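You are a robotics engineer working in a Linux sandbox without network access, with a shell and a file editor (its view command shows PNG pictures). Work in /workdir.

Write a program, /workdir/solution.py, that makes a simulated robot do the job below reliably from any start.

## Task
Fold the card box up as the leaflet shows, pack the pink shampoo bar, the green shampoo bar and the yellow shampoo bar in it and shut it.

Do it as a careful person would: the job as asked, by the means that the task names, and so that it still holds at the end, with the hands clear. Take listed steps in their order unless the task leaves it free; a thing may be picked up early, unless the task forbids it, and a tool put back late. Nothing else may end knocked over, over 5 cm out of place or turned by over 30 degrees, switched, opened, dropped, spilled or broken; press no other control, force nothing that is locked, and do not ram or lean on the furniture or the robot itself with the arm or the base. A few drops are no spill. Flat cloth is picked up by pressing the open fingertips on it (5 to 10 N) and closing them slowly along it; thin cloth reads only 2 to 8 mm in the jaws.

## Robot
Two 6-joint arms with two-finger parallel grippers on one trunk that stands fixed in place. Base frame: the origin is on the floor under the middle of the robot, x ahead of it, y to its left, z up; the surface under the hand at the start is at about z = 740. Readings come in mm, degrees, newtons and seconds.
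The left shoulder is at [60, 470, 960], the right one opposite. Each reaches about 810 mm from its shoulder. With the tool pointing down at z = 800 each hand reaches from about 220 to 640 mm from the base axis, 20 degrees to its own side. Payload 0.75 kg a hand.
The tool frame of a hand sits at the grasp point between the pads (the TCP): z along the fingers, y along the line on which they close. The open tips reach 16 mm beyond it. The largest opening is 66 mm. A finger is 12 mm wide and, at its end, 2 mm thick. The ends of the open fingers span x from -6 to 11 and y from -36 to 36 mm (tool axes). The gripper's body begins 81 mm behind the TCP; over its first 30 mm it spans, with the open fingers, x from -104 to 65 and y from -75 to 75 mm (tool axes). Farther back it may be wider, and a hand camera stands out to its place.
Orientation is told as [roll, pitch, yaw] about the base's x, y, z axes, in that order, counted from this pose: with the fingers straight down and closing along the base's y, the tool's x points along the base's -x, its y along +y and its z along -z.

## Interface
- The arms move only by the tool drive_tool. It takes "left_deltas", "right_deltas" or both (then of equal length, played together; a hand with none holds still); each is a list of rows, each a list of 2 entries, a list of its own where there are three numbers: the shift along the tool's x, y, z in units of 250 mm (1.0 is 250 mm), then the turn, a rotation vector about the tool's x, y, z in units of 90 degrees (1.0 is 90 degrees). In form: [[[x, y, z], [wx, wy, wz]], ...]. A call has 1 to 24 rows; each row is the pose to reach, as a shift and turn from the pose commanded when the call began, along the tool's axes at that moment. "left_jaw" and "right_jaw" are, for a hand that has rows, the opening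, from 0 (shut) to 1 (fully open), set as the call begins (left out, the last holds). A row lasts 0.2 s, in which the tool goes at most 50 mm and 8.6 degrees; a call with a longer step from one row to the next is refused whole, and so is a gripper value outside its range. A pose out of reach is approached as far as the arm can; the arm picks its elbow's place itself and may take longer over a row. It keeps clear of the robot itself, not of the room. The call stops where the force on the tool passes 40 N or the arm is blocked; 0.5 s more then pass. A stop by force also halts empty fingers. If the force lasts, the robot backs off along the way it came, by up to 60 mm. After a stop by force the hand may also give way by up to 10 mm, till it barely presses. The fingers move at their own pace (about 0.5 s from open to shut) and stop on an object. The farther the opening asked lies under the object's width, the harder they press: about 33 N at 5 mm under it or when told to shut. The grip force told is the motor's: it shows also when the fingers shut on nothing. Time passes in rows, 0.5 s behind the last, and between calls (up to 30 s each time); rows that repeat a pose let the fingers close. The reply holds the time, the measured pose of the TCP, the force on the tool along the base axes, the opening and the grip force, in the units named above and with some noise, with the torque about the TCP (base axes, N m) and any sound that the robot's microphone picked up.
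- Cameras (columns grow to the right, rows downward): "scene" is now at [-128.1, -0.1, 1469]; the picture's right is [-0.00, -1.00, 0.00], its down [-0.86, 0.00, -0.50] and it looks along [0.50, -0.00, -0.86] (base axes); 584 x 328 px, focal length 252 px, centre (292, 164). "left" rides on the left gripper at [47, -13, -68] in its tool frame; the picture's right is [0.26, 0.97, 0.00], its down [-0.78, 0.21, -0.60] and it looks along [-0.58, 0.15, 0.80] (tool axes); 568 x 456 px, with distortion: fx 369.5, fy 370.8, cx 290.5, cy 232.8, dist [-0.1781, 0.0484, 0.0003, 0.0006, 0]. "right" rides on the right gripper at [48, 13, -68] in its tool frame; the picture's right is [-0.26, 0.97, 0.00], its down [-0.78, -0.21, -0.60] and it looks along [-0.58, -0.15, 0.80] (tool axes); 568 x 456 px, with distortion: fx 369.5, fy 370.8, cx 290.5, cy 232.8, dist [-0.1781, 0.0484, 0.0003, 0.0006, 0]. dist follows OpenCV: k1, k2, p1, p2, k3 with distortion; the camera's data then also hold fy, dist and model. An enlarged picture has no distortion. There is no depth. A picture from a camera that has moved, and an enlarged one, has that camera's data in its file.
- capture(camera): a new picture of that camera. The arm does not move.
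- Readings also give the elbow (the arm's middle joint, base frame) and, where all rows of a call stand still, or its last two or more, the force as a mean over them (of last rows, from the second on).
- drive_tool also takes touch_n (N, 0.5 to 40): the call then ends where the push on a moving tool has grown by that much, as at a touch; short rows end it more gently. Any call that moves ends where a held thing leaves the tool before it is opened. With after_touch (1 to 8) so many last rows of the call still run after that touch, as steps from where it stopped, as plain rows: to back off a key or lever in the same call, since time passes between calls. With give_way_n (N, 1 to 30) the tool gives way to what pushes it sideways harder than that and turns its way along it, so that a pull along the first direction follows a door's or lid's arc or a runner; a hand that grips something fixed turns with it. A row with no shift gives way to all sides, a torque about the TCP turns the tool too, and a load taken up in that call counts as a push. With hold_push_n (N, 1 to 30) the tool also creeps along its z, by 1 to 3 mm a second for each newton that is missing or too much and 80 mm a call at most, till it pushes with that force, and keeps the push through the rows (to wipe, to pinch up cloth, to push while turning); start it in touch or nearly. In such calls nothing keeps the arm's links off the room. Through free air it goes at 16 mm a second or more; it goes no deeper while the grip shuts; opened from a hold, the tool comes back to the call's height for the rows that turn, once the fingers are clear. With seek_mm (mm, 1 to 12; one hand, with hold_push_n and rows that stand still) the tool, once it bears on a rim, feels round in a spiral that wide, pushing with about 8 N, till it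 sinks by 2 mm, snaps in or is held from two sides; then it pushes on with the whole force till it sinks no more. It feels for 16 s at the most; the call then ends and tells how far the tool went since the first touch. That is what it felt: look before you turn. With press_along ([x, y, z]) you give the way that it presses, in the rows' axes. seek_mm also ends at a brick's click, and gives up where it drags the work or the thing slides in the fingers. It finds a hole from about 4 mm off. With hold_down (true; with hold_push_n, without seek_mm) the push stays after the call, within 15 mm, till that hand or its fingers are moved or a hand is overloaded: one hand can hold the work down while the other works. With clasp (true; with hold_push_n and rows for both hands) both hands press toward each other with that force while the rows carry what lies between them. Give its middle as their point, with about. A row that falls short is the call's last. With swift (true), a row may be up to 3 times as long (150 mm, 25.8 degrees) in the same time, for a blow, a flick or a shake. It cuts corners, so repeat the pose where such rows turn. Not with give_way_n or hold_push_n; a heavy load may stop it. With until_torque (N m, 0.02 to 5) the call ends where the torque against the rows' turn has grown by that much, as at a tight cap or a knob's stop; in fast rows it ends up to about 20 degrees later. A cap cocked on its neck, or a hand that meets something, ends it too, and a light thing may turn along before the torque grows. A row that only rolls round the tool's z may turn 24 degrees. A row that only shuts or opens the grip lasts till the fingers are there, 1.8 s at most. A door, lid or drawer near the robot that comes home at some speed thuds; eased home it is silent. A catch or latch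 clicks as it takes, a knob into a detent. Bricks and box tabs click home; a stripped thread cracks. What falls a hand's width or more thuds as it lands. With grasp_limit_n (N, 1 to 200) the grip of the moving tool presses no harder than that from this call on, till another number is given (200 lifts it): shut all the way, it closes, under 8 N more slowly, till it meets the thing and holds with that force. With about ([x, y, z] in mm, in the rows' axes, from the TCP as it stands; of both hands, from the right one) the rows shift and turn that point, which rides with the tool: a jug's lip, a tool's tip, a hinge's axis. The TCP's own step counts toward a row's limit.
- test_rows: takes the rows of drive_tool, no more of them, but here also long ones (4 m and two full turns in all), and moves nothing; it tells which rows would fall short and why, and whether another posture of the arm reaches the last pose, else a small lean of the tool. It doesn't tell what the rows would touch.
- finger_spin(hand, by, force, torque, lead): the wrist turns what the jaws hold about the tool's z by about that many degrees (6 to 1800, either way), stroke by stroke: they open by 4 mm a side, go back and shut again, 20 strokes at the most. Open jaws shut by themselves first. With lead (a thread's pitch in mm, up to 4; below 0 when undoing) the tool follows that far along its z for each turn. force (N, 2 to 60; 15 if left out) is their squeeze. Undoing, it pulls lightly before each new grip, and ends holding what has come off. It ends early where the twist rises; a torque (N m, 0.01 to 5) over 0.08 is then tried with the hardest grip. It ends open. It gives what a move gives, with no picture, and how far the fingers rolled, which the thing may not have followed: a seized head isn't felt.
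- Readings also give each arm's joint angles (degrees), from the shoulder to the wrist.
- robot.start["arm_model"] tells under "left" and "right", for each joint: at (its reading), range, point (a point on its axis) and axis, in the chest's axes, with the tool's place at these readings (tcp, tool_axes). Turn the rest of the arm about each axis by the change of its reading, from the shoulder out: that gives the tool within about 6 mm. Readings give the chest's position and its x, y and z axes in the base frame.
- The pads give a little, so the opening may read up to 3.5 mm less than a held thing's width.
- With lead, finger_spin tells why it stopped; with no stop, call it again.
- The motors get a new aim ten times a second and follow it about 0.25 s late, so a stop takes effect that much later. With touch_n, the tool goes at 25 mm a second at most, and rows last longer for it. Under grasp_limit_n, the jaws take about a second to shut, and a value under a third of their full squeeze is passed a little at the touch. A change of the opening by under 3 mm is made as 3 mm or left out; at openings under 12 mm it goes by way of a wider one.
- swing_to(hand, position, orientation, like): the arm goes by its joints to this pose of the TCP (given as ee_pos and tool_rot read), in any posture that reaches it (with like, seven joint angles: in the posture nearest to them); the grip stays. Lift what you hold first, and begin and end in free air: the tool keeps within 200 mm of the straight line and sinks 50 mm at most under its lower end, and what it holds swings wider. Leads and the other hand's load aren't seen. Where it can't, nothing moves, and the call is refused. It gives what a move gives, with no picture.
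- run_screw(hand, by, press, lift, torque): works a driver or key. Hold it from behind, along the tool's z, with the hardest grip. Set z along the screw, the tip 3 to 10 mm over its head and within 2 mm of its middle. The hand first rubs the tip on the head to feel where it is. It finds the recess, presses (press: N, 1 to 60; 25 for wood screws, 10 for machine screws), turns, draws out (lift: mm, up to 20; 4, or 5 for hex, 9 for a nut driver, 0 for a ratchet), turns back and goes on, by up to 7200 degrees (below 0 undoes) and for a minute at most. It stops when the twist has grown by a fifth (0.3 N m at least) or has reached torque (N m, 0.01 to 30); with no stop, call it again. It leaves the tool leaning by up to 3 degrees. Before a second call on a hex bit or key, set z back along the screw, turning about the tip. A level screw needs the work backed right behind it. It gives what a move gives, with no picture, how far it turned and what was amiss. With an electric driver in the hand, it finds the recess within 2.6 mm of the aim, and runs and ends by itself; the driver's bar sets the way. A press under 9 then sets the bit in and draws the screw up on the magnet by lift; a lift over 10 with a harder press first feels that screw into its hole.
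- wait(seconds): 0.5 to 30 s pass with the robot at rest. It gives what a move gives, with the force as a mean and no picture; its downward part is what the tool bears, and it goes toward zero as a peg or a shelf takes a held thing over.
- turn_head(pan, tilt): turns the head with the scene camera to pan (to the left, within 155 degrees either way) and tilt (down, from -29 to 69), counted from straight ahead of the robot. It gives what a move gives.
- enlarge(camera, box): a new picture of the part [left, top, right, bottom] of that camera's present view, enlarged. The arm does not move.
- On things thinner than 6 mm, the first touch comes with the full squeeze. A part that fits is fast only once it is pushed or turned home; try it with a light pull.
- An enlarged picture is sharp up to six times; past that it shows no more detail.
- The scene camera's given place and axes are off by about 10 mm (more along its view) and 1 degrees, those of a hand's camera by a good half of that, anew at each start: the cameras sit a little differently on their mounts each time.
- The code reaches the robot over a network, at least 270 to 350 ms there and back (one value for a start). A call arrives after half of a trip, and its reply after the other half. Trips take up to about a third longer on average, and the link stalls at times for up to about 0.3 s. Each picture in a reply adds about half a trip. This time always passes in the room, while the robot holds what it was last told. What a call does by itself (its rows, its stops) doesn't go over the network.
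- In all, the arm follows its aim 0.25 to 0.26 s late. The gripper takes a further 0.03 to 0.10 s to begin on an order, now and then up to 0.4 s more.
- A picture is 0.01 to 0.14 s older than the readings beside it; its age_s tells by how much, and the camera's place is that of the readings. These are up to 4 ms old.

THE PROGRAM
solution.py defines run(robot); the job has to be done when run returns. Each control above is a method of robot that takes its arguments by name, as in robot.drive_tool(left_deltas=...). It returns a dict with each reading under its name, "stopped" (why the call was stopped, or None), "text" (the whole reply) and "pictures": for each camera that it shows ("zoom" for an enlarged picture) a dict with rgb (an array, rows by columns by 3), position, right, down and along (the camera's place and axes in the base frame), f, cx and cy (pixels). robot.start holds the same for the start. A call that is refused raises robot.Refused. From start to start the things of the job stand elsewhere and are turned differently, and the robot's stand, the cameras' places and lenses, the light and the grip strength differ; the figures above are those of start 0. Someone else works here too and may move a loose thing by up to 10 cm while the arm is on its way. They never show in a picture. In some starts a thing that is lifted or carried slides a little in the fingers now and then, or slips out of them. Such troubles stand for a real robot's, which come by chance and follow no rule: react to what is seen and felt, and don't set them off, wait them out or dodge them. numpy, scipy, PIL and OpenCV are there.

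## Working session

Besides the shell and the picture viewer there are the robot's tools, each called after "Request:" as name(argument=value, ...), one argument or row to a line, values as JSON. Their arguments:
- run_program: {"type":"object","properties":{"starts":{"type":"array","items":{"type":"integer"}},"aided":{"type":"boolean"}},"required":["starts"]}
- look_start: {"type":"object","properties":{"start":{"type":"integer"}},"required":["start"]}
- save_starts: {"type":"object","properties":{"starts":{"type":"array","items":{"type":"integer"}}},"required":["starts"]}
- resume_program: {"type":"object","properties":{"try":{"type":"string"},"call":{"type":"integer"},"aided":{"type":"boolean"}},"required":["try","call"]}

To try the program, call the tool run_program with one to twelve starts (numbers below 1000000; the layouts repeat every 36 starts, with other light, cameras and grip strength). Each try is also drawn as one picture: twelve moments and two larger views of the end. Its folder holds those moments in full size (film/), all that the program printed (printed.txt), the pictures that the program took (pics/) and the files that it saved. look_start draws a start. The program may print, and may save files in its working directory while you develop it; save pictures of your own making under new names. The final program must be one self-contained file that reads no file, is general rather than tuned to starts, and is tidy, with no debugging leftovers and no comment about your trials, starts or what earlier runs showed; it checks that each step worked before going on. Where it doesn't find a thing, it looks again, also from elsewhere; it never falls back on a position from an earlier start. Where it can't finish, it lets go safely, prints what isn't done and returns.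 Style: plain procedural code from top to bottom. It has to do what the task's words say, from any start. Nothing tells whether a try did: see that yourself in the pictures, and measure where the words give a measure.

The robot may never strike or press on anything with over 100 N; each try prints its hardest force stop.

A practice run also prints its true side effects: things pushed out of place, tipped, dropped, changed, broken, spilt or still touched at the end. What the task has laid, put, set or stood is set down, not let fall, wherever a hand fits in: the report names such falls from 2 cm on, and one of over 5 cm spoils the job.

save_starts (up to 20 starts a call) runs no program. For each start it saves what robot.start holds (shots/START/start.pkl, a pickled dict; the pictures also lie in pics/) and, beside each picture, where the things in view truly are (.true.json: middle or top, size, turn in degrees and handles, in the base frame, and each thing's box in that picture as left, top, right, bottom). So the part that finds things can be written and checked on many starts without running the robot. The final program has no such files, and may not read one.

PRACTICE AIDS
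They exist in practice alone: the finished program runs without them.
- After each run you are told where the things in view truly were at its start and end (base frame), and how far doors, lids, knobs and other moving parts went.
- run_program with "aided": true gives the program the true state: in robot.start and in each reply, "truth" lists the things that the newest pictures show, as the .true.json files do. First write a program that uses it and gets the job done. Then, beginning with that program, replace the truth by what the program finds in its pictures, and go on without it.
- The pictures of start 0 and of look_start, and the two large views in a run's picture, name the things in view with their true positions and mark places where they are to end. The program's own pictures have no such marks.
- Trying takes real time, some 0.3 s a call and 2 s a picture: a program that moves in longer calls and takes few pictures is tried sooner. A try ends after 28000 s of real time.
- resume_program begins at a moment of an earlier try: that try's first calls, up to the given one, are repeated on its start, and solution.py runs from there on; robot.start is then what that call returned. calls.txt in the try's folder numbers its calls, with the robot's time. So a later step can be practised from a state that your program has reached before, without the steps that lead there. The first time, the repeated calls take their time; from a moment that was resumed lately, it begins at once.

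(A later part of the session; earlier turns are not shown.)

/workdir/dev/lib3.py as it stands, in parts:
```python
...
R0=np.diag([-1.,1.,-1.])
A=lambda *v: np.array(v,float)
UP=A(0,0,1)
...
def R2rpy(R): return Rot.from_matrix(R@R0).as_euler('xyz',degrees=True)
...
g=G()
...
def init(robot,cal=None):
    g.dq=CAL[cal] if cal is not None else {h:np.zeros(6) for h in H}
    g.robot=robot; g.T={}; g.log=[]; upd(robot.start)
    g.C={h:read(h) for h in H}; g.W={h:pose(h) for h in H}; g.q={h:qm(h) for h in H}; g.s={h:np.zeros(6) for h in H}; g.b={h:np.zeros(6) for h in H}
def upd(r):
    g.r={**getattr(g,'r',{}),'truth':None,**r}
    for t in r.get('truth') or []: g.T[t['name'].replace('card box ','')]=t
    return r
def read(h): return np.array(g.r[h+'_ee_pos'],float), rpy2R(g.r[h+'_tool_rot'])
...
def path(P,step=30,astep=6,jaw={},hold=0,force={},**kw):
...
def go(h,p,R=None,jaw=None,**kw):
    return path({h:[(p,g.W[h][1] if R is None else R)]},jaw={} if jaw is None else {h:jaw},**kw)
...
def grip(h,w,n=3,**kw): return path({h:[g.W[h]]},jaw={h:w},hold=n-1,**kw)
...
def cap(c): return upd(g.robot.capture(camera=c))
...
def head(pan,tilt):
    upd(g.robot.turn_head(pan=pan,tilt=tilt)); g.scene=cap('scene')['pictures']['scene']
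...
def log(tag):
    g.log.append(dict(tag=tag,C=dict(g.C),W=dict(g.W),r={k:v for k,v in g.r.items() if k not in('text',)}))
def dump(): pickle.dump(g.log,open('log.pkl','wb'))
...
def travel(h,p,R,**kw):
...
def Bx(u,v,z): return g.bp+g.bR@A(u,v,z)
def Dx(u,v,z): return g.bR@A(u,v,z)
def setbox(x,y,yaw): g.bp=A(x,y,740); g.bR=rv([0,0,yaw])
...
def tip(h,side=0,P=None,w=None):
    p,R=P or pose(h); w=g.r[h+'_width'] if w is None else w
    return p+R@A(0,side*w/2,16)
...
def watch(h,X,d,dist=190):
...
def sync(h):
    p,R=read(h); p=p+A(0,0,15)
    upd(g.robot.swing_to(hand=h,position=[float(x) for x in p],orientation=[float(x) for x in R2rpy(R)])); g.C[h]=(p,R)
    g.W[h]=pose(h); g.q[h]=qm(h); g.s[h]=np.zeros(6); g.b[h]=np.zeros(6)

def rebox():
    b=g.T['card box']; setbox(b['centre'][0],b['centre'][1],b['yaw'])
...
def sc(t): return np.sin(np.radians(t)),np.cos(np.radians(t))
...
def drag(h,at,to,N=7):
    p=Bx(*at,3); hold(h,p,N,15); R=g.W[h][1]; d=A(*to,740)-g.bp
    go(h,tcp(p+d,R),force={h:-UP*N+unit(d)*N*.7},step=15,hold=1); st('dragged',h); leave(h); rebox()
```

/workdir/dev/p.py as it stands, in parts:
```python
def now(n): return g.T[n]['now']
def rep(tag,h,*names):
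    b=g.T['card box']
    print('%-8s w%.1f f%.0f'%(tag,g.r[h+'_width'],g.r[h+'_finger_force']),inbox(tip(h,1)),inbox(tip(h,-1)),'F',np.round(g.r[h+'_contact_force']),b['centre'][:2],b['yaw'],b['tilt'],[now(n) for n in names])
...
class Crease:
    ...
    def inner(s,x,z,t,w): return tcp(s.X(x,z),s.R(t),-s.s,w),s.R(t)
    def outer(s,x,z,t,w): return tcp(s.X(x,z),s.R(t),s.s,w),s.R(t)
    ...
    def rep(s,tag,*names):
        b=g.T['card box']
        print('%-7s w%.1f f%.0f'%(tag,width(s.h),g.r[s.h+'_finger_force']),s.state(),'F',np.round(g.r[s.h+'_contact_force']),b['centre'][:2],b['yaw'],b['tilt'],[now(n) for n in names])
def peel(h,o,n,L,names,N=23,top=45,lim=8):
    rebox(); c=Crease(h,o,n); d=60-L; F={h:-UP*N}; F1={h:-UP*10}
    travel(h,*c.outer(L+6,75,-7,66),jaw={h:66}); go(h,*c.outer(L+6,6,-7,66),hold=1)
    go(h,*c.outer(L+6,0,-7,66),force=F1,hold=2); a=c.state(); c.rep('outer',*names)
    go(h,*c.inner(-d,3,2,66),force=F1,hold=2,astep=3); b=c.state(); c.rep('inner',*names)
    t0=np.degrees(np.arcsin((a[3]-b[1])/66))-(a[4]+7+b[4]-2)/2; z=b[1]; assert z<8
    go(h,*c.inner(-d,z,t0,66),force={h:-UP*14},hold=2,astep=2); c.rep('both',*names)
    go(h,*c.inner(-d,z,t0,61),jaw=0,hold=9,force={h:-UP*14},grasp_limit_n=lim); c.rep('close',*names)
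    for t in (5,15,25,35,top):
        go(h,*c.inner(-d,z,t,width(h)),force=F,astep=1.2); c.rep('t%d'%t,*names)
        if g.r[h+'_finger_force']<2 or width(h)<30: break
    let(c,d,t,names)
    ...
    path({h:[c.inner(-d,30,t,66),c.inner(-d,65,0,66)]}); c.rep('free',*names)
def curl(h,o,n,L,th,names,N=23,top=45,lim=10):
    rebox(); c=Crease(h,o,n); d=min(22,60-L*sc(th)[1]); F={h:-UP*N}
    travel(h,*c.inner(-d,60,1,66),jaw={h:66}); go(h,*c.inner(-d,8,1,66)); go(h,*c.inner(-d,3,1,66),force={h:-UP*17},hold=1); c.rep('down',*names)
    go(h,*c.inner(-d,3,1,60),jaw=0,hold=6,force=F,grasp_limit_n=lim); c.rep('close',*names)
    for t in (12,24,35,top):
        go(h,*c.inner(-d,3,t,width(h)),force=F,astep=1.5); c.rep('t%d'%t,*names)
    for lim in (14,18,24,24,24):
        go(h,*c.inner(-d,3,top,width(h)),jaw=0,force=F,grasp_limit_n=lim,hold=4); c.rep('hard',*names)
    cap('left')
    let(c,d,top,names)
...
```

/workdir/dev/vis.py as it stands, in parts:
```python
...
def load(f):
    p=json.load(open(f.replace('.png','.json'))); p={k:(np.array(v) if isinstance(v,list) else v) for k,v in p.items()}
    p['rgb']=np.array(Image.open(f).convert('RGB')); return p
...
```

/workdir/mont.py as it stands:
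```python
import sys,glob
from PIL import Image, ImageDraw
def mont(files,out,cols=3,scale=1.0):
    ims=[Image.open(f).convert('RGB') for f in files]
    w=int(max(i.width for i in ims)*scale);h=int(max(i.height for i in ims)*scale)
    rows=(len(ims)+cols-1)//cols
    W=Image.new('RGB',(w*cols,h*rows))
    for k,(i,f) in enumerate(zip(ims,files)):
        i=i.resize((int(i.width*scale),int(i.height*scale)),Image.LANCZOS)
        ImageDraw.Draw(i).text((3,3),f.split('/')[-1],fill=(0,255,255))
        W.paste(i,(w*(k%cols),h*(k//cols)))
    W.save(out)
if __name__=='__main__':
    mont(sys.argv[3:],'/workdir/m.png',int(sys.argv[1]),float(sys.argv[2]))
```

Request:
run_program(
  starts=[8],
  aided=true,
)

```text
start 8: the program crashed; ended at 104 s after 48 calls; force stops 0; side effects: none; picture: runs/029_start8/film.png
truly, at the start (base frame, mm): card box middle [400.0, 9.0, 741.0], turned 172.0 degrees; shampoo bar middle [300.0, 353.0, 759.0], turned -102.0 degrees; card box inside top [400.0, 7.0, 743.0], turned 172.0 degrees; shampoo bar middle [386.0, 325.0, 759.0], turned -116.0 degrees; shampoo bar middle [471.0, 297.0, 759.0], turned -105.0 degrees; card box right side middle [282.0, 26.0, 741.0], turned to 0.0 degrees (shut 90.0, open 0.0); card box right back ear middle [269.0, -66.0, 741.0], turned to 0.0 degrees (shut 90.0, open 0.0); card box right front ear middle [297.0, 122.0, 741.0], turned to -0.0 degrees (shut 90.0, open 0.0); drying board middle [386.0, 325.0, 744.0], turned -108.0 degrees; card box back wall middle [387.0, -84.0, 741.0], turned to -0.0 degrees (shut 90.0, open 0.0); card box front wall middle [414.0, 102.0, 741.0], turned to -0.0 degrees (shut 90.0, open 0.0); card box right lid wing middle [265.0,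 -159.0, 741.0], turned to 0.0 degrees (shut 90.0, open 0.0); card box wall top middle [418.0, 128.0, 741.0], turned to -0.0 degrees (shut 90.0, open 0.0); card box inner wall middle [422.0, 153.0, 741.0], turned to 0.0 degrees (shut 90.0, open 0.0); card box lid middle [374.0, -172.0, 741.0], turned to 0.0 degrees (shut 90.0, open 0.0); card box left side middle [518.0, -8.0, 741.0], turned to 0.0 degrees (shut 90.0, open 0.0)
truly, at the end (base frame, mm): card box middle [433.0, -164.0, 742.0], turned 24.0 degrees; shampoo bar middle [300.0, 353.0, 759.0], turned -102.0 degrees; card box inside top [432.0, -163.0, 743.0], turned 24.0 degrees; shampoo bar middle [386.0, 325.0, 759.0], turned -116.0 degrees; shampoo bar middle [471.0, 297.0, 759.0], turned -105.0 degrees; card box left side middle [329.0, -211.0, 756.0], turned to 38.5 degrees (shut 90.0, open 0.0); card box left front ear middle [369.0, -299.0, 756.0], turned to 0.9 degrees (shut 90.0, open 0.0); card box front wall middle [472.0, -250.0, 742.0], turned to 0.6 degrees (shut 90.0, open 0.0); card box left back ear middle [291.0, -126.0, 756.0], turned to 0.3 degrees (shut 90.0, open 0.0); card box right lid wing middle [456.0, 50.0, 742.0], turned to 0.0 degrees (shut 90.0, open 0.0); card box wall top middle [483.0, -274.0, 742.0], turned to 0.1 degrees (shut 90.0, open 0.0); card box back wall middle [394.0, -78.0, 742.0], turned to -0.2 degrees (shut 90.0, open 0.0); card box inner wall middle [493.0, -297.0, 742.0], turned to 0.1 degrees (shut 90.0, open 0.0); card box right back ear middle [503.0, -30.0, 742.0], turned to 0.2 degrees (shut 90.0, open 0.0); card box right side middle [542.0, -115.0, 742.0], turned to 1.0 degrees (shut 90.0, open 0.0); card box lid middle [358.0, 3.0, 742.0], turned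 to 0.2 degrees (shut 90.0, open 0.0)
truly, parts that move: card box right side turns from 90 (shut) to 0 (open) degrees: 0 at the start, -0.2 to 1 on the way, 1 at the end; card box right back ear turns from 90 (shut) to 0 (open) degrees: 0 at the start, 0 to 0.4 on the way, 0.2 at the end; card box right front ear turns from 90 (shut) to 0 (open) degrees: -0 at the start, -0 to 0.2 on the way, -0 at the end; card box back wall turns from 90 (shut) to 0 (open) degrees: -0 at the start, -1 to 8 on the way, -0.2 at the end; card box front wall turns from 90 (shut) to 0 (open) degrees: -0 at the start, -0.8 to 1.7 on the way, 0.6 at the end; card box right lid wing turns from 90 (shut) to 0 (open) degrees: 0 at the start, 0 to 0 on the way, 0 at the end; card box wall top turns from 90 (shut) to 0 (open) degrees: -0 at the start, -0 to 0.1 on the way, 0.1 at the end; card box inner wall turns from 90 (shut) to 0 (open) degrees: 0 at the start, 0 to 0.1 on the way, 0.1 at the end
2.6 f6 [-14.9   4.   28.4  34.   34.7] F [ 6.  4. 19.] [381.0, -183.0] 170.0 0 [48.1]
t45     w49.6 f7 [-12.6   3.5  22.6  38.4  44.7] F [ 2.  2. 28.] [381.0, -183.0] 170.0 0 [57.9]
open    w65.0 f0 [-13.9   3.7  32.3  49.5  44.7] F [-0. -1.  2.] [379.0, -184.0] 170.0 0 [27.3]
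free    w65.5 f0 [-14.9  66.2  50.6  66.2  -0. ] F [-8. -5.  1.] [415.0, -190.0] 171.0 58 [27.3]
down    w65.5 f0 [-21.6   3.6  43.9   4.3   0.7] F [-2. -2. 27.] [398.0, -192.0] 172.0 0 [28.0]
close   w46.6 f4 [-21.2   3.5  25.4   3.2  -0.3] F [ 1.  2. 29.] [398.0, -192.0] 172.0 0 [28.0]
t12     w41.5 f9 [-21.5   3.3  19.2  11.4  11.1] F [ 2.  2. 26.] [399.0, -192.0] 172.0 0 [41.4]
t24     w40.0 f7 [-22.    3.6  14.7  19.6  23.6] F [ 1.  1. 26.] [399.0, -192.0] 172.0 0 [55.8]
t35     w36.3 f9 [-18.3   4.5  11.6  25.1  34.6] F [ 3.  2. 20.] [399.0, -192.0] 172.0 0 [64.9]
t45     w35.9 f8 [-18.2   4.1   7.2  29.5  44.9] F [-1. -1. 32.] [399.0, -192.0] 172.0 0 [75.4]
hard    w35.5 f13 [-18.    4.3   7.   29.4  45.1] F [-2. -2. 34.] [399.0, -192.0] 172.0 0 [75.7]
hard    w35.4 f16 [-18.    4.3   6.9  29.5  45.3] F [-1. -2. 34.] [399.0, -192.0] 172.0 0 [76.0]
hard    w34.9 f18 [-17.9   4.7   6.5  29.5  45.5] F [-2. -4. 33.] [399.0, -192.0] 172.0 0 [76.5]
hard    w34.9 f18 [-17.9   4.7   6.6  29.5  45.5] F [-3. -6. 34.] [399.0, -192.0] 172.0 0 [76.6]
hard    w34.9 f18 [-17.9   4.7   6.6  29.5  45.5] F [-4. -6. 33.] [399.0, -192.0] 172.0 0 [76.6]
open    w65.2 f0 [-19.1   3.9  27.1  49.8  44.8] F [-1. -1.  5.] [399.0, -192.0] 172.0 0 [43.4]
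free    w65.8 f0 [-19.7  66.1  46.1  66.   -0. ] F [-11.  -6.   1.] [436.0, -197.0] 174.0 55 [43.4]
dragged w0.0 f23 [47.5  8.6  3.6] [47.5  8.6  3.6] F [7. 4. 3.] [467.0, -148.0, 769.0] 33.0 17 []
Traceback (most recent call last):
  File "solution.py", line 270, in run
    peel(h,(sg*96.5,0),(sg,0),45,[nm])
    ~~~~^^^^^^^^^^^^^^^^^^^^^^^^^^^^^^
  File "solution.py", line 228, in peel
    travel(h,*c.outer(L+6,75,-7,66),jaw={h:66}); go(h,*c.outer(L+6,6,-7,66),hold=1)
    ~~~~~~^^^^^^^^^^^^^^^^^^^^^^^^^^^^^^^^^^^^^
  File "solution.py", line 148, in travel
    q1=solve(h,p+DP[h],R); assert margin(q1)>0,('travel',h,p,q1)
                                  ^^^^^^^^^^^^
AssertionError: ('travel', 'right', array([ 539.6, -116.5,  834.9]), None)
```

```bash
cd /workdir; head -32 $(ls -d runs/* | tail -1)/printed.txt | tail -23
```

```text
t45     w49.6 f7 [-12.6   3.5  22.6  38.4  44.7] F [ 2.  2. 28.] [381.0, -183.0] 170.0 0 [57.9]
open    w65.0 f0 [-13.9   3.7  32.3  49.5  44.7] F [-0. -1.  2.] [379.0, -184.0] 170.0 0 [27.3]
free    w65.5 f0 [-14.9  66.2  50.6  66.2  -0. ] F [-8. -5.  1.] [415.0, -190.0] 171.0 58 [27.3]
down    w65.5 f0 [-21.6   3.6  43.9   4.3   0.7] F [-2. -2. 27.] [398.0, -192.0] 172.0 0 [28.0]
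close   w46.6 f4 [-21.2   3.5  25.4   3.2  -0.3] F [ 1.  2. 29.] [398.0, -192.0] 172.0 0 [28.0]
t12     w41.5 f9 [-21.5   3.3  19.2  11.4  11.1] F [ 2.  2. 26.] [399.0, -192.0] 172.0 0 [41.4]
t24     w40.0 f7 [-22.    3.6  14.7  19.6  23.6] F [ 1.  1. 26.] [399.0, -192.0] 172.0 0 [55.8]
t35     w36.3 f9 [-18.3   4.5  11.6  25.1  34.6] F [ 3.  2. 20.] [399.0, -192.0] 172.0 0 [64.9]
t45     w35.9 f8 [-18.2   4.1   7.2  29.5  44.9] F [-1. -1. 32.] [399.0, -192.0] 172.0 0 [75.4]
hard    w35.5 f13 [-18.    4.3   7.   29.4  45.1] F [-2. -2. 34.] [399.0, -192.0] 172.0 0 [75.7]
hard    w35.4 f16 [-18.    4.3   6.9  29.5  45.3] F [-1. -2. 34.] [399.0, -192.0] 172.0 0 [76.0]
hard    w34.9 f18 [-17.9   4.7   6.5  29.5  45.5] F [-2. -4. 33.] [399.0, -192.0] 172.0 0 [76.5]
hard    w34.9 f18 [-17.9   4.7   6.6  29.5  45.5] F [-3. -6. 34.] [399.0, -192.0] 172.0 0 [76.6]
hard    w34.9 f18 [-17.9   4.7   6.6  29.5  45.5] F [-4. -6. 33.] [399.0, -192.0] 172.0 0 [76.6]
open    w65.2 f0 [-19.1   3.9  27.1  49.8  44.8] F [-1. -1.  5.] [399.0, -192.0] 172.0 0 [43.4]
free    w65.8 f0 [-19.7  66.1  46.1  66.   -0. ] F [-11.  -6.   1.] [436.0, -197.0] 174.0 55 [43.4]
dragged w0.0 f23 [47.5  8.6  3.6] [47.5  8.6  3.6] F [7. 4. 3.] [467.0, -148.0, 769.0] 33.0 17 []
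Traceback (most recent call last):
  File "solution.py", line 270, in run
```

```bash
cd /workdir; ls runs/029_start8/film runs/029_start8/pics; sed -n 20,50p runs/029_start8/calls.txt | tr '\n' ';'; cat > t.py <<'E'
import sys,pickle; sys.path.insert(0,'dev')
from lib3 import *
L=pickle.load(open('runs/029_start8/log.pkl','rb'))
for a in L:
    r=a['r']
    if 52<r['t']<72:
        b=[t for t in r['truth'] if t['name']=='card box'][0]
        print(r['t'],'W',a['W']['right'][0],R2rpy(a['W']['right'][1]),'read',r['right_ee_pos'],r['right_tool_rot'],r['right_joint angles'],b['centre'],b['tilt'],b['foot_top_z'])
E
python3 t.py
```

```text
runs/029_start8/film:
00_0s.png
01_6s.png
02_11s.png
03_27s.png
04_38s.png
05_50s.png
06_56s.png
07_69s.png
08_81s.png
09_93s.png
10_98s.png
11_104s.png

runs/029_start8/pics:
000_left.json
000_left.png
000_right.json
000_right.png
000_scene.json
000_scene.png
006_scene.json
006_scene.png
055_left.json
055_left.png
20 44.9 s drive_tool;21 47.4 s drive_tool;22 50.1 s drive_tool;23 52.7 s drive_tool;24 55.9 s drive_tool;25 59.0 s drive_tool;26 60.5 s drive_tool;27 63.1 s drive_tool;28 64.2 s drive_tool;29 65.4 s drive_tool;30 66.7 s drive_tool;31 68.9 s drive_tool;32 71.4 s drive_tool;33 74.0 s drive_tool;34 76.5 s drive_tool;35 78.8 s drive_tool;36 80.7 s drive_tool;37 82.5 s drive_tool;38 84.3 s drive_tool;39 86.1 s drive_tool;40 87.9 s drive_tool;41 88.3 s capture;42 90.0 s drive_tool;43 92.7 s drive_tool;44 98.4 s drive_tool;45 99.6 s drive_tool;46 100.9 s drive_tool;47 102.7 s drive_tool;48 104.2 s drive_tool;52.7 W [ 479.2 -200.5  770.2] [-25.   0.  80.] read [481.0, -187.7, 771.8] [-27.0, 2.9, 85.9] [42.0, 38.0, 0.0, 96.6, -39.5, 34.4, -13.8] [381.0, -183.0, 741.0] 0 [740.0, 743.0]
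55.9 W [ 473.7 -199.5  772.7] [-35.   0.  80.] read [474.9, -182.8, 775.1] [-37.0, 2.6, 86.2] [45.7, 37.1, 0.0, 102.5, -63.4, 32.6, 11.5] [381.0, -183.0, 741.0] 0 [740.0, 743.0]
59.0 W [ 467.4 -198.4  773.5] [-45.   0.  80.] read [470.0, -178.4, 775.9] [-46.9, 2.4, 86.1] [49.3, 38.5, 0.0, 106.4, -84.9, 37.2, 35.0] [381.0, -183.0, 741.0] 0 [740.0, 743.0]
60.5 W [ 472.1 -199.2  778.6] [-45.   0.  80.] read [474.3, -179.3, 781.7] [-46.9, 3.0, 86.4] [48.7, 37.9, 0.0, 106.0, -83.8, 37.1, 32.6] [379.0, -184.0, 741.0] 0 [740.0, 743.0]
63.1 W [ 492.8 -202.9  821. ] [ 0.  0. 80.] read [495.9, -198.6, 820.7] [-2.4, 2.8, 85.3] [33.4, 40.9, 0.0, 74.3, -4.1, 64.7, -50.2] [415.0, -190.0, 877.0] 58 [793.0, 961.0]
64.2 W [ 522.9 -207.1  816.6] [-1.  0. 81.] read [524.6, -204.8, 815.7] [-3.3, 3.4, 85.9] [31.5, 45.3, 0.0, 67.1, -5.1, 67.0, -52.6] [446.0, -198.0, 872.0] 59 [787.0, 956.0]
65.4 W [ 522.9 -207.1  764.6] [-1.  0. 81.] read [524.9, -204.2, 763.9] [-3.4, 3.0, 86.5] [31.4, 50.1, 0.0, 68.6, -5.1, 60.4, -52.7] [398.0, -192.0, 742.0] 0 [740.0, 743.0]
66.7 W [ 522.9 -207.1  759.6] [-1.  0. 81.] read [522.8, -205.7, 757.9] [-2.8, 3.3, 86.5] [31.4, 50.7, 0.0, 68.6, -5.0, 60.4, -52.8] [398.0, -192.0, 741.0] 0 [740.0, 743.0]
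68.9 W [ 519.9 -206.6  759.5] [-1.  0. 81.] read [514.3, -203.9, 757.3] [-1.8, 3.7, 86.6] [31.9, 50.2, 0.0, 69.8, -4.7, 60.8, -52.5] [398.0, -192.0, 741.0] 0 [740.0, 743.0]
71.4 W [ 509.8 -205.   763.5] [-12.   0.  81.] read [508.6, -199.4, 762.8] [-13.3, 3.7, 86.8] [35.3, 44.2, 0.0, 81.9, -15.3, 46.7, -42.2] [399.0, -192.0, 741.0] 0 [740.0, 743.0]
```

View /workdir/runs/029_start8/film.png

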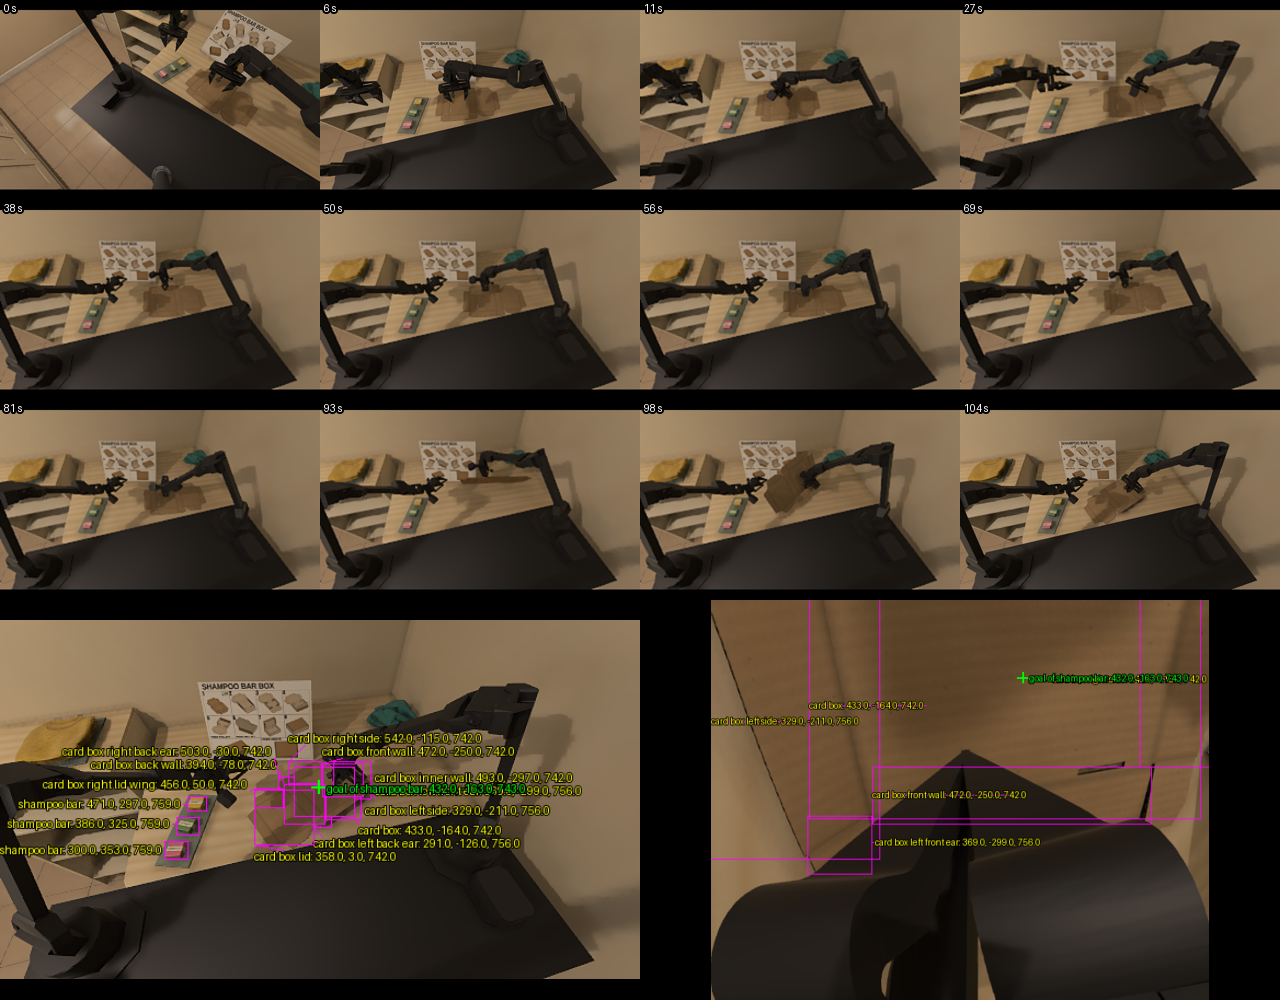

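```bash
cd /workdir; cat > dev/e13.py <<'E'
def run(robot):
    init(robot,8); cap('scene'); rebox(); h='right'; names=['left side']
    try:
        c=Crease(h,(-96.5,0),(-1,0)); d=15
        g.C[h]=pickle.loads(C0)
        c.rep('start',*names)
        sync('left')
        watch('left',tip(h,-c.s),Dx(-.3,-1,.3),170); cap('left')
        for z in (6,9,13,20):
            go(h,*c.inner(-d,z,45,66),hold=2); c.rep('z%d'%z,*names); print(g.T['card box']['foot_top_z'])
        cap('left'); cap('right')
        upd(robot.enlarge(camera='left',box=[190,150,390,310]))
    finally: dump()
E
python3 - <<'E'
import pickle
L=pickle.load(open('/workdir/runs/029_start8/log.pkl','rb'))
a=[a for a in L if abs(a['r']['t']-60.5)<.01][0]
open('/workdir/dev/c0.py','w').write('C0=%r\n'%pickle.dumps(a['C']['right']))
E
cat dev/lib3.py dev/p.py dev/c0.py dev/e13.py > solution.py
```

```text
(no output)
```

Request:
resume_program(
  try="029_start8",
  call=26,
  aided=true,
)

```text
start 8: the program crashed; ended at 62 s after 2 calls; force stops 0; side effects: bar box is still touched; picture: runs/030_start8/film.png
truly, at the start (base frame, mm): card box middle [400.0, 9.0, 741.0], turned 172.0 degrees; shampoo bar middle [300.0, 353.0, 759.0], turned -102.0 degrees; card box inside top [400.0, 7.0, 743.0], turned 172.0 degrees; shampoo bar middle [386.0, 325.0, 759.0], turned -116.0 degrees; shampoo bar middle [471.0, 297.0, 759.0], turned -105.0 degrees; card box right side middle [282.0, 26.0, 741.0], turned to 0.0 degrees (shut 90.0, open 0.0); card box right back ear middle [269.0, -66.0, 741.0], turned to 0.0 degrees (shut 90.0, open 0.0); card box right front ear middle [297.0, 122.0, 741.0], turned to -0.0 degrees (shut 90.0, open 0.0); drying board middle [386.0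, 325.0, 744.0], turned -108.0 degrees; card box back wall middle [387.0, -84.0, 741.0], turned to -0.0 degrees (shut 90.0, open 0.0); card box front wall middle [414.0, 102.0, 741.0], turned to -0.0 degrees (shut 90.0, open 0.0); card box right lid wing middle [265.0, -159.0, 741.0], turned to 0.0 degrees (shut 90.0, open 0.0); card box wall top middle [418.0, 128.0, 741.0], turned to -0.0 degrees (shut 90.0, open 0.0); card box inner wall middle [422.0, 153.0, 741.0], turned to 0.0 degrees (shut 90.0, open 0.0); card box lid middle [374.0, -172.0, 741.0], turned to 0.0 degrees (shut 90.0, open 0.0); card box left side middle [518.0, -8.0, 741.0], turned to 0.0 degrees (shut 90.0, open 0.0)
truly, at the end (base frame, mm): card box middle [379.0, -184.0, 741.0], turned 170.0 degrees; shampoo bar middle [300.0, 353.0, 759.0], turned -102.0 degrees; card box inside top [379.0, -185.0, 743.0], turned 170.0 degrees; shampoo bar middle [386.0, 325.0, 759.0], turned -116.0 degrees; shampoo bar middle [471.0, 297.0, 759.0], turned -105.0 degrees; card box left side middle [494.0, -204.0, 752.0], turned to 27.3 degrees (shut 90.0, open 0.0); card box left front ear middle [511.0, -109.0, 752.0], turned to 0.1 degrees (shut 90.0, open 0.0); card box front wall middle [396.0, -91.0, 742.0], turned to 0.0 degrees (shut 90.0, open 0.0); card box back wall middle [363.0, -277.0, 742.0], turned to 0.1 degrees (shut 90.0, open 0.0); card box wall top middle [400.0, -65.0, 742.0], turned to 0.0 degrees (shut 90.0, open 0.0); card box inner wall middle [405.0, -40.0, 742.0], turned to 0.0 degrees (shut 90.0, open 0.0); card box left lid wing middle [454.0, -386.0, 742.0], turned to 0.1 degrees (shut 90.0, open 0.0); card box lid middle [347.0, -364.0, 742.0], turned to -0.1 degrees (shut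 90.0, open 0.0); card box right side middle [262.0, -163.0, 742.0], turned to 0.3 degrees (shut 90.0, open 0.0); card box right front ear middle [279.0, -68.0, 742.0], turned to 0.2 degrees (shut 90.0, open 0.0); card box right back ear middle [246.0, -255.0, 742.0], turned to 0.3 degrees (shut 90.0, open 0.0)
truly, parts that move: card box right side turns from 90 (shut) to 0 (open) degrees: 0 at the start, 0 to 0.3 on the way, 0.3 at the end; card box right back ear turns from 90 (shut) to 0 (open) degrees: 0 at the start, 0 to 0.4 on the way, 0.3 at the end; card box right front ear turns from 90 (shut) to 0 (open) degrees: -0 at the start, -0 to 0.2 on the way, 0.2 at the end; card box back wall turns from 90 (shut) to 0 (open) degrees: -0 at the start, -0 to 0.2 on the way, 0.1 at the end; card box front wall turns from 90 (shut) to 0 (open) degrees: -0 at the start, -0 to -0 on the way, 0 at the end; card box right lid wing turns from 90 (shut) to 0 (open) degrees: 0 at the start, 0 to 0 on the way, 0 at the end; card box wall top turns from 90 (shut) to 0 (open) degrees: -0 at the start, -0 to -0 on the way, 0 at the end; card box inner wall turns from 90 (shut) to 0 (open) degrees: 0 at the start, 0 to 0 on the way, 0 at the end
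start   w65.0 f0 [-13.3   3.7  32.9  49.5  44.7] F [1. 0. 2.] [379.0, -184.0] 170.0 0 [27.3]
Traceback (most recent call last):
  File "solution.py", line 267, in run
    watch('left',tip(h,-c.s),Dx(-.3,-1,.3),170); cap('left')
    ~~~~~^^^^^^^^^^^^^^^^^^^^^^^^^^^^^^^^^^^^^^
  File "solution.py", line 179, in watch
    travel(h,best[1]+A(0,0,60),best[2]); go(h,best[1])
             ~~~~^^^
TypeError: 'NoneType' object is not subscriptable
```

```bash
cd /workdir; cat > res.py <<'E'
import sys,pickle,os,re
# res.py run call : writes dev/c0.py with the commanded poses after that call
run,call=sys.argv[1],int(sys.argv[2])
T={int(l.split()[0]):float(l.split()[1]) for l in open(f'runs/{run}/calls.txt') if l.split() and l.split()[0].isdigit()}
L=[a for a in pickle.load(open(f'runs/{run}/log.pkl','rb')) if a['r']['t']<=T[call]+.06]
a=L[-1]; print(T[call],a['r']['t'])
open('dev/c0.py','w').write('C0=%r\ndef resume(robot,cal=8):\n    init(robot,cal); g.C.update(pickle.loads(C0)); head_=cap("scene"); g.scene=head_["pictures"]["scene"]; rebox()\n'%pickle.dumps(a['C']))
E
python3 res.py 029_start8 26
cat > dev/e13.py <<'E'
def run(robot):
    resume(robot); h='right'; names=['left side']
    try:
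        c=Crease(h,(-96.5,0),(-1,0)); d=15
        watch('left',tip(h,-c.s),Dx(0,-1,.25),330)
        def pic():
            p=cap('left')['pictures']['left']; upd(robot.enlarge(camera='left',box=[230,180,350,276]))
        pic()
        for z in (6,9,13,20):
            go(h,*c.inner(-d,z,45,66),hold=2); c.rep('z%d'%z,*names); print(g.T['card box']['foot_top_z'])
        pic(); cap('right')
    finally: dump()
E
cat dev/lib3.py dev/p.py dev/c0.py dev/e13.py > solution.py
```

```text
60.5 60.5
```

Request:
resume_program(
  try="029_start8",
  call=26,
  aided=true,
)

```text
start 8: the program ran to its end; ended at 73 s after 12 calls; force stops 0; side effects: bar box is still touched; picture: runs/031_start8/film.png
truly, at the start (base frame, mm): card box middle [400.0, 9.0, 741.0], turned 172.0 degrees; shampoo bar middle [300.0, 353.0, 759.0], turned -102.0 degrees; card box inside top [400.0, 7.0, 743.0], turned 172.0 degrees; shampoo bar middle [386.0, 325.0, 759.0], turned -116.0 degrees; shampoo bar middle [471.0, 297.0, 759.0], turned -105.0 degrees; card box right side middle [282.0, 26.0, 741.0], turned to 0.0 degrees (shut 90.0, open 0.0); card box right back ear middle [269.0, -66.0, 741.0], turned to 0.0 degrees (shut 90.0, open 0.0); card box right front ear middle [297.0, 122.0, 741.0], turned to -0.0 degrees (shut 90.0, open 0.0); drying board middle [386.0, 325.0, 744.0], turned -108.0 degrees; card box back wall middle [387.0, -84.0, 741.0], turned to -0.0 degrees (shut 90.0, open 0.0); card box front wall middle [414.0, 102.0, 741.0], turned to -0.0 degrees (shut 90.0, open 0.0); card box right lid wing middle [265.0, -159.0, 741.0], turned to 0.0 degrees (shut 90.0, open 0.0); card box wall top middle [418.0, 128.0, 741.0], turned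 to -0.0 degrees (shut 90.0, open 0.0); card box inner wall middle [422.0, 153.0, 741.0], turned to 0.0 degrees (shut 90.0, open 0.0); card box lid middle [374.0, -172.0, 741.0], turned to 0.0 degrees (shut 90.0, open 0.0); card box left side middle [518.0, -8.0, 741.0], turned to 0.0 degrees (shut 90.0, open 0.0)
truly, at the end (base frame, mm): card box middle [377.0, -186.0, 769.0], turned 170.0 degrees; shampoo bar middle [300.0, 353.0, 759.0], turned -102.0 degrees; card box inside top [377.0, -188.0, 771.0], turned 170.0 degrees; shampoo bar middle [386.0, 325.0, 759.0], turned -116.0 degrees; shampoo bar middle [471.0, 297.0, 759.0], turned -105.0 degrees; card box left side middle [492.0, -207.0, 762.0], turned to 27.3 degrees (shut 90.0, open 0.0); card box left front ear middle [509.0, -112.0, 765.0], turned to 0.1 degrees (shut 90.0, open 0.0); card box left back ear middle [475.0, -299.0, 760.0], turned to 0.3 degrees (shut 90.0, open 0.0); card box front wall middle [394.0, -93.0, 772.0], turned to 0.0 degrees (shut 90.0, open 0.0); card box inner wall middle [403.0, -43.0, 773.0], turned to 0.0 degrees (shut 90.0, open 0.0); card box back wall middle [360.0, -279.0, 767.0], turned to -0.6 degrees (shut 90.0, open 0.0); card box wall top middle [399.0, -68.0, 772.0], turned to 0.0 degrees (shut 90.0, open 0.0); card box left lid wing middle [450.0, -388.0, 748.0], turned to 0.1 degrees (shut 90.0, open 0.0); card box lid middle [344.0, -366.0, 764.0], turned to 0.1 degrees (shut 90.0, open 0.0); card box right side middle [261.0, -165.0, 787.0], turned to 0.3 degrees (shut 90.0, open 0.0); box leaflet middle [729.0, 24.0, 873.0], turned -105.0 degrees
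truly, parts that move: card box right side turns from 90 (shut) to 0 (open) degrees: 0 at the start, 0 to 0.3 on the way, 0.3 at the end; card box right back ear turns from 90 (shut) to 0 (open) degrees: 0 at the start, 0 to 0 on the way, 0 at the end; card box right front ear turns from 90 (shut) to 0 (open) degrees: -0 at the start, -0 to 0.2 on the way, 0.2 at the end; card box back wall turns from 90 (shut) to 0 (open) degrees: -0 at the start, -0.6 to 0.8 on the way, -0.6 at the end; card box front wall turns from 90 (shut) to 0 (open) degrees: -0 at the start, -0 to -0 on the way, 0 at the end; card box right lid wing turns from 90 (shut) to 0 (open) degrees: 0 at the start, 0 to 0 on the way, 0 at the end; card box wall top turns from 90 (shut) to 0 (open) degrees: -0 at the start, -0 to -0 on the way, 0 at the end; card box inner wall turns from 90 (shut) to 0 (open) degrees: 0 at the start, 0 to 0 on the way, 0 at the end
z6      w65.5 f0 [-14.6   6.   31.9  52.2  44.8] F [ 4.  5. -5.] [378.0, -185.0] 170.0 1 [27.3]
[741.0, 748.0]
z9      w65.5 f0 [-14.8   7.2  31.7  53.2  44.7] F [ 5.  3. -7.] [377.0, -187.0] 170.0 2 [27.3]
[742.0, 754.0]
z13     w65.5 f0 [-14.8  11.4  31.7  57.4  44.7] F [ 5.  4. -7.] [377.0, -186.0] 170.0 4 [27.3]
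[746.0, 765.0]
z20     w65.5 f1 [-15.1  18.8  31.5  64.8  44.6] F [ 5.  5. -7.] [377.0, -186.0] 170.0 6 [27.3]
[752.0, 780.0]
```

```bash
cd /workdir; d=$(ls -d runs/* | tail -1); python3 mont.py 3 0.75 $(ls $d/pics/*.png | tail -5)
```

```text
(no output)
```

View /workdir/m.png

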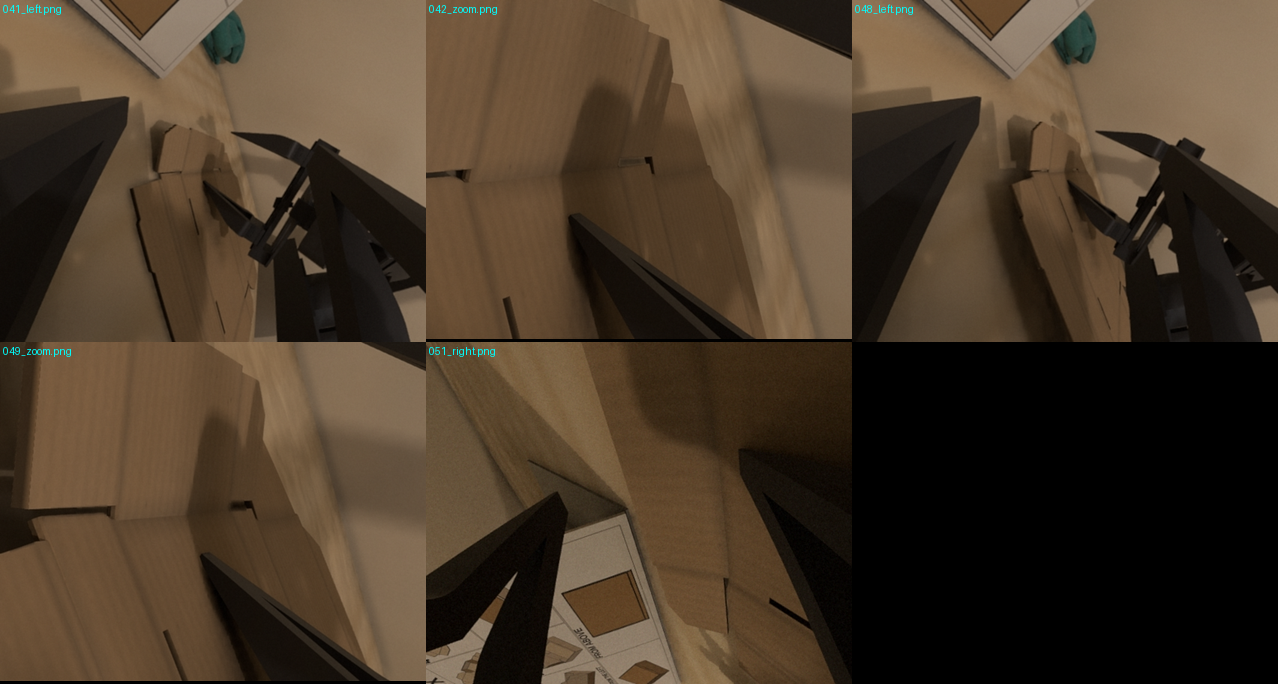

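```bash
cd /workdir
python3 - <<'E'
s=open('/workdir/dev/p.py').read()
s=s.replace("def peel(h,o,n,L,names,N=23,top=45,lim=8)","def peel(h,o,n,L,names,N=16,top=42,lim=8)")
s=s[:s.index('def curl')]+'''def fold(h,o,n,L,th,names,top=160,beta=32,wait=0):
    rebox(); c=Crease(h,o,n); s,co=sc(th); sb,cb=sc(beta)
    K=A(L*co+1.5*s,1.5+L*s-1.5*co); dep=min(17,(K[1]-4-4*sb)/cb); O=K+dep*A(-sb,-cb)+4*A(cb,-sb); w=26
    def arc(a,r,off=0): s,co=sc(a); return r*co+off*s,1.5+r*s-off*co
    def push(a,f,k): s,co=sc(a); return c.n*(-f*co-k*s)+UP*(-f*s+k*co)
    travel(h,*c.outer(O[0]+45*sb,O[1]+45*cb+15,-beta,w),jaw={h:w}); go(h,*c.outer(O[0]+20*sb,O[1]+20*cb,-beta,w),hold=1); go(h,*c.outer(*O,-beta,w),hold=1,step=10); c.rep('round',*names)
    r=L-dep-1
    go(h,*c.outer(*O,-beta,w),jaw=0,grasp_limit_n=10,hold=4); c.rep('touch',*names)
    go(h,*c.outer(*arc(90-beta,r),-beta,0),step=4,hold=1); c.rep('align',*names)
    grip(h,0,2,grasp_limit_n=200); c.rep('hard',*names)
    path({h:[(*c.outer(*arc(a,r),a-90,0),push(a,3,(a-th)*.02)) for a in np.linspace(90-beta,125,12)]},hold=1); c.rep('125',*names)
    for w in (20,40,66):
        go(h,*c.outer(*arc(125,r,1.5),25,w),jaw=w,force={h:push(125,2,4)}); c.rep('w%d'%w,*names)
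    path({h:[(*c.outer(*arc(a,r+2,2),25-(a-125)*.4,66),push(a,1,4+(a-125)*.13)) for a in np.linspace(125,top,8)]},hold=1); c.rep('top',*names)
    if wait: upd(g.robot.wait(seconds=wait)); c.rep('waited',*names)
    cap('left')
    path({h:[c.outer(*arc(a,r+2,3),5,66) for a in np.linspace(top-15,65,6)]+[c.outer(22,65,5,66)]}); c.rep('free',*names)
'''
open('/workdir/dev/p.py','w').write(s)
E
cat > dev/e12.py <<'E'
def run(robot):
    init(robot,8); setbox(400.3,9.2,171.6)
    try:
        sync('left'); sync('right')
        travel('left',[330,400,1000],R0)
        head(-15,55)
        drag('right',(0,20),(352,-260))
        watch('left',Bx(0,0,10),Dx(0,-1,.5),450)
        h='right'
        for sg,nm in ((-1,'left side'),(1,'right side')):
            if sg>0: rebox(); drag('right',(0,0),(420,-250))
            peel(h,(sg*96.5,0),(sg,0),45,[nm])
            if now(nm)>8 and g.T['card box']['tilt']<1: fold(h,(sg*96.5,0),(sg,0),45,now(nm),[nm],wait=15 if sg>0 else 0)
            else: break
    finally: dump()
E
cat dev/lib3.py dev/p.py dev/e12.py > solution.py
```

```text
(no output)
```

Request:
run_program(
  starts=[8],
  aided=true,
)

```text
start 8: the program ran to its end; ended at 48 s after 23 calls; force stops 0; side effects: none; picture: runs/032_start8/film.png
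truly, at the start (base frame, mm): card box middle [400.0, 9.0, 741.0], turned 172.0 degrees; shampoo bar middle [300.0, 353.0, 759.0], turned -102.0 degrees; card box inside top [400.0, 7.0, 743.0], turned 172.0 degrees; shampoo bar middle [386.0, 325.0, 759.0], turned -116.0 degrees; shampoo bar middle [471.0, 297.0, 759.0], turned -105.0 degrees; card box right side middle [282.0, 26.0, 741.0], turned to 0.0 degrees (shut 90.0, open 0.0); card box right back ear middle [269.0, -66.0, 741.0], turned to 0.0 degrees (shut 90.0, open 0.0); card box right front ear middle [297.0, 122.0, 741.0], turned to -0.0 degrees (shut 90.0, open 0.0); drying board middle [386.0, 325.0, 744.0], turned -108.0 degrees; card box back wall middle [387.0, -84.0, 741.0], turned to -0.0 degrees (shut 90.0, open 0.0); card box front wall middle [414.0, 102.0, 741.0], turned to -0.0 degrees (shut 90.0, open 0.0); card box right lid wing middle [265.0, -159.0, 741.0], turned to 0.0 degrees (shut 90.0, open 0.0); card box wall top middle [418.0, 128.0, 741.0], turned to -0.0 degrees (shut 90.0, open 0.0); card box inner wall middle [422.0, 153.0, 741.0], turned to 0.0 degrees (shut 90.0, open 0.0); card box lid middle [374.0, -172.0, 741.0], turned to 0.0 degrees (shut 90.0, open 0.0); card box left side middle [518.0, -8.0, 741.0], turned to 0.0 degrees (shut 90.0, open 0.0)
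truly, at the end (base frame, mm): card box middle [360.0, -239.0, 741.0], turned 170.0 degrees; shampoo bar middle [300.0, 353.0, 759.0], turned -102.0 degrees; card box inside top [360.0, -241.0, 743.0], turned 170.0 degrees; shampoo bar middle [386.0, 325.0, 759.0], turned -116.0 degrees; shampoo bar middle [471.0, 297.0, 759.0], turned -105.0 degrees; card box left side middle [477.0, -260.0, 743.0], turned to 4.0 degrees (shut 90.0, open 0.0); card box left front ear middle [494.0, -165.0, 743.0], turned to 0.2 degrees (shut 90.0, open 0.0); card box left back ear middle [460.0, -352.0, 743.0], turned to 0.3 degrees (shut 90.0, open 0.0); card box front wall middle [377.0, -146.0, 742.0], turned to 0.0 degrees (shut 90.0, open 0.0); card box back wall middle [343.0, -332.0, 742.0], turned to 0.0 degrees (shut 90.0, open 0.0); card box wall top middle [381.0, -121.0, 742.0], turned to 0.0 degrees (shut 90.0, open 0.0); card box inner wall middle [386.0, -96.0, 742.0], turned to 0.0 degrees (shut 90.0, open 0.0); card box left lid wing middle [434.0, -441.0, 742.0], turned to 0.1 degrees (shut 90.0, open 0.0); card box lid middle [328.0, -419.0, 742.0], turned to -0.1 degrees (shut 90.0, open 0.0); card box right side middle [243.0, -218.0, 742.0], turned to 0.3 degrees (shut 90.0, open 0.0); card box right front ear middle [260.0, -123.0, 742.0], turned to 0.1 degrees (shut 90.0, open 0.0)
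truly, parts that move: card box right side turns from 90 (shut) to 0 (open) degrees: 0 at the start, 0 to 0.3 on the way, 0.3 at the end; card box right back ear turns from 90 (shut) to 0 (open) degrees: 0 at the start, 0 to 0.3 on the way, 0.3 at the end; card box right front ear turns from 90 (shut) to 0 (open) degrees: -0 at the start, -0 to 0.2 on the way, 0.1 at the end; card box back wall turns from 90 (shut) to 0 (open) degrees: -0 at the start, -0 to 0.1 on the way, 0 at the end; card box front wall turns from 90 (shut) to 0 (open) degrees: -0 at the start, -0 to -0 on the way, 0 at the end; card box right lid wing turns from 90 (shut) to 0 (open) degrees: 0 at the start, 0 to 0.1 on the way, 0.1 at the end; card box wall top turns from 90 (shut) to 0 (open) degrees: -0 at the start, -0 to -0 on the way, 0 at the end; card box inner wall turns from 90 (shut) to 0 (open) degrees: 0 at the start, 0 to 0 on the way, 0 at the end
dragged w0.0 f26 [ 11.2 296.5   2.7] [ 11.2 296.5   2.7] F [3. 6. 3.] [363.0, -238.0, 741.0] 170.0 0 []
outer   w65.1 f0 [-14.5   9.2  50.1   1.1  -7.1] F [-10.  -4.  20.] [362.0, -239.0] 170.0 0 [0.3]
inner   w66.0 f0 [-16.1   3.5  49.9   5.1   1.4] F [6. 3. 7.] [362.0, -239.0] 170.0 0 [0.3]
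both    w66.0 f0 [-15.7   3.3  50.3   0.8  -2.2] F [-7. -3. 20.] [362.0, -239.0] 170.0 0 [0.3]
close   w58.0 f9 [-15.6   3.3  42.4   1.2  -2.1] F [ 5.  2. 15.] [362.0, -239.0] 170.0 0 [0.4]
t5      w57.8 f7 [-15.7   3.5  41.9   8.3   4.8] F [ 8.  3. 12.] [362.0, -239.0] 170.0 0 [9.5]
t15     w47.1 f0 [-14.7   3.5  31.   15.3  14.5] F [ 0.  2. 15.] [363.0, -239.0] 170.0 0 [4.0]
open    w66.0 f0 [-18.4   3.6  45.5  20.1  14.5] F [-9. -5.  8.] [360.0, -239.0] 170.0 0 [4.0]
free    w66.0 f0 [-14.5  65.3  51.5  65.5   0.2] F [-8. -3.  2.] [360.0, -239.0] 170.0 0 [4.0]
```

```bash
cd /workdir; head -26 $(ls -d runs/* | tail -1)/printed.txt
```

```text
dragged w0.0 f26 [ 11.2 296.5   2.7] [ 11.2 296.5   2.7] F [3. 6. 3.] [363.0, -238.0, 741.0] 170.0 0 []
outer   w65.1 f0 [-14.5   9.2  50.1   1.1  -7.1] F [-10.  -4.  20.] [362.0, -239.0] 170.0 0 [0.3]
inner   w66.0 f0 [-16.1   3.5  49.9   5.1   1.4] F [6. 3. 7.] [362.0, -239.0] 170.0 0 [0.3]
both    w66.0 f0 [-15.7   3.3  50.3   0.8  -2.2] F [-7. -3. 20.] [362.0, -239.0] 170.0 0 [0.3]
close   w58.0 f9 [-15.6   3.3  42.4   1.2  -2.1] F [ 5.  2. 15.] [362.0, -239.0] 170.0 0 [0.4]
t5      w57.8 f7 [-15.7   3.5  41.9   8.3   4.8] F [ 8.  3. 12.] [362.0, -239.0] 170.0 0 [9.5]
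t15     w47.1 f0 [-14.7   3.5  31.   15.3  14.5] F [ 0.  2. 15.] [363.0, -239.0] 170.0 0 [4.0]
open    w66.0 f0 [-18.4   3.6  45.5  20.1  14.5] F [-9. -5.  8.] [360.0, -239.0] 170.0 0 [4.0]
free    w66.0 f0 [-14.5  65.3  51.5  65.5   0.2] F [-8. -3.  2.] [360.0, -239.0] 170.0 0 [4.0]
```

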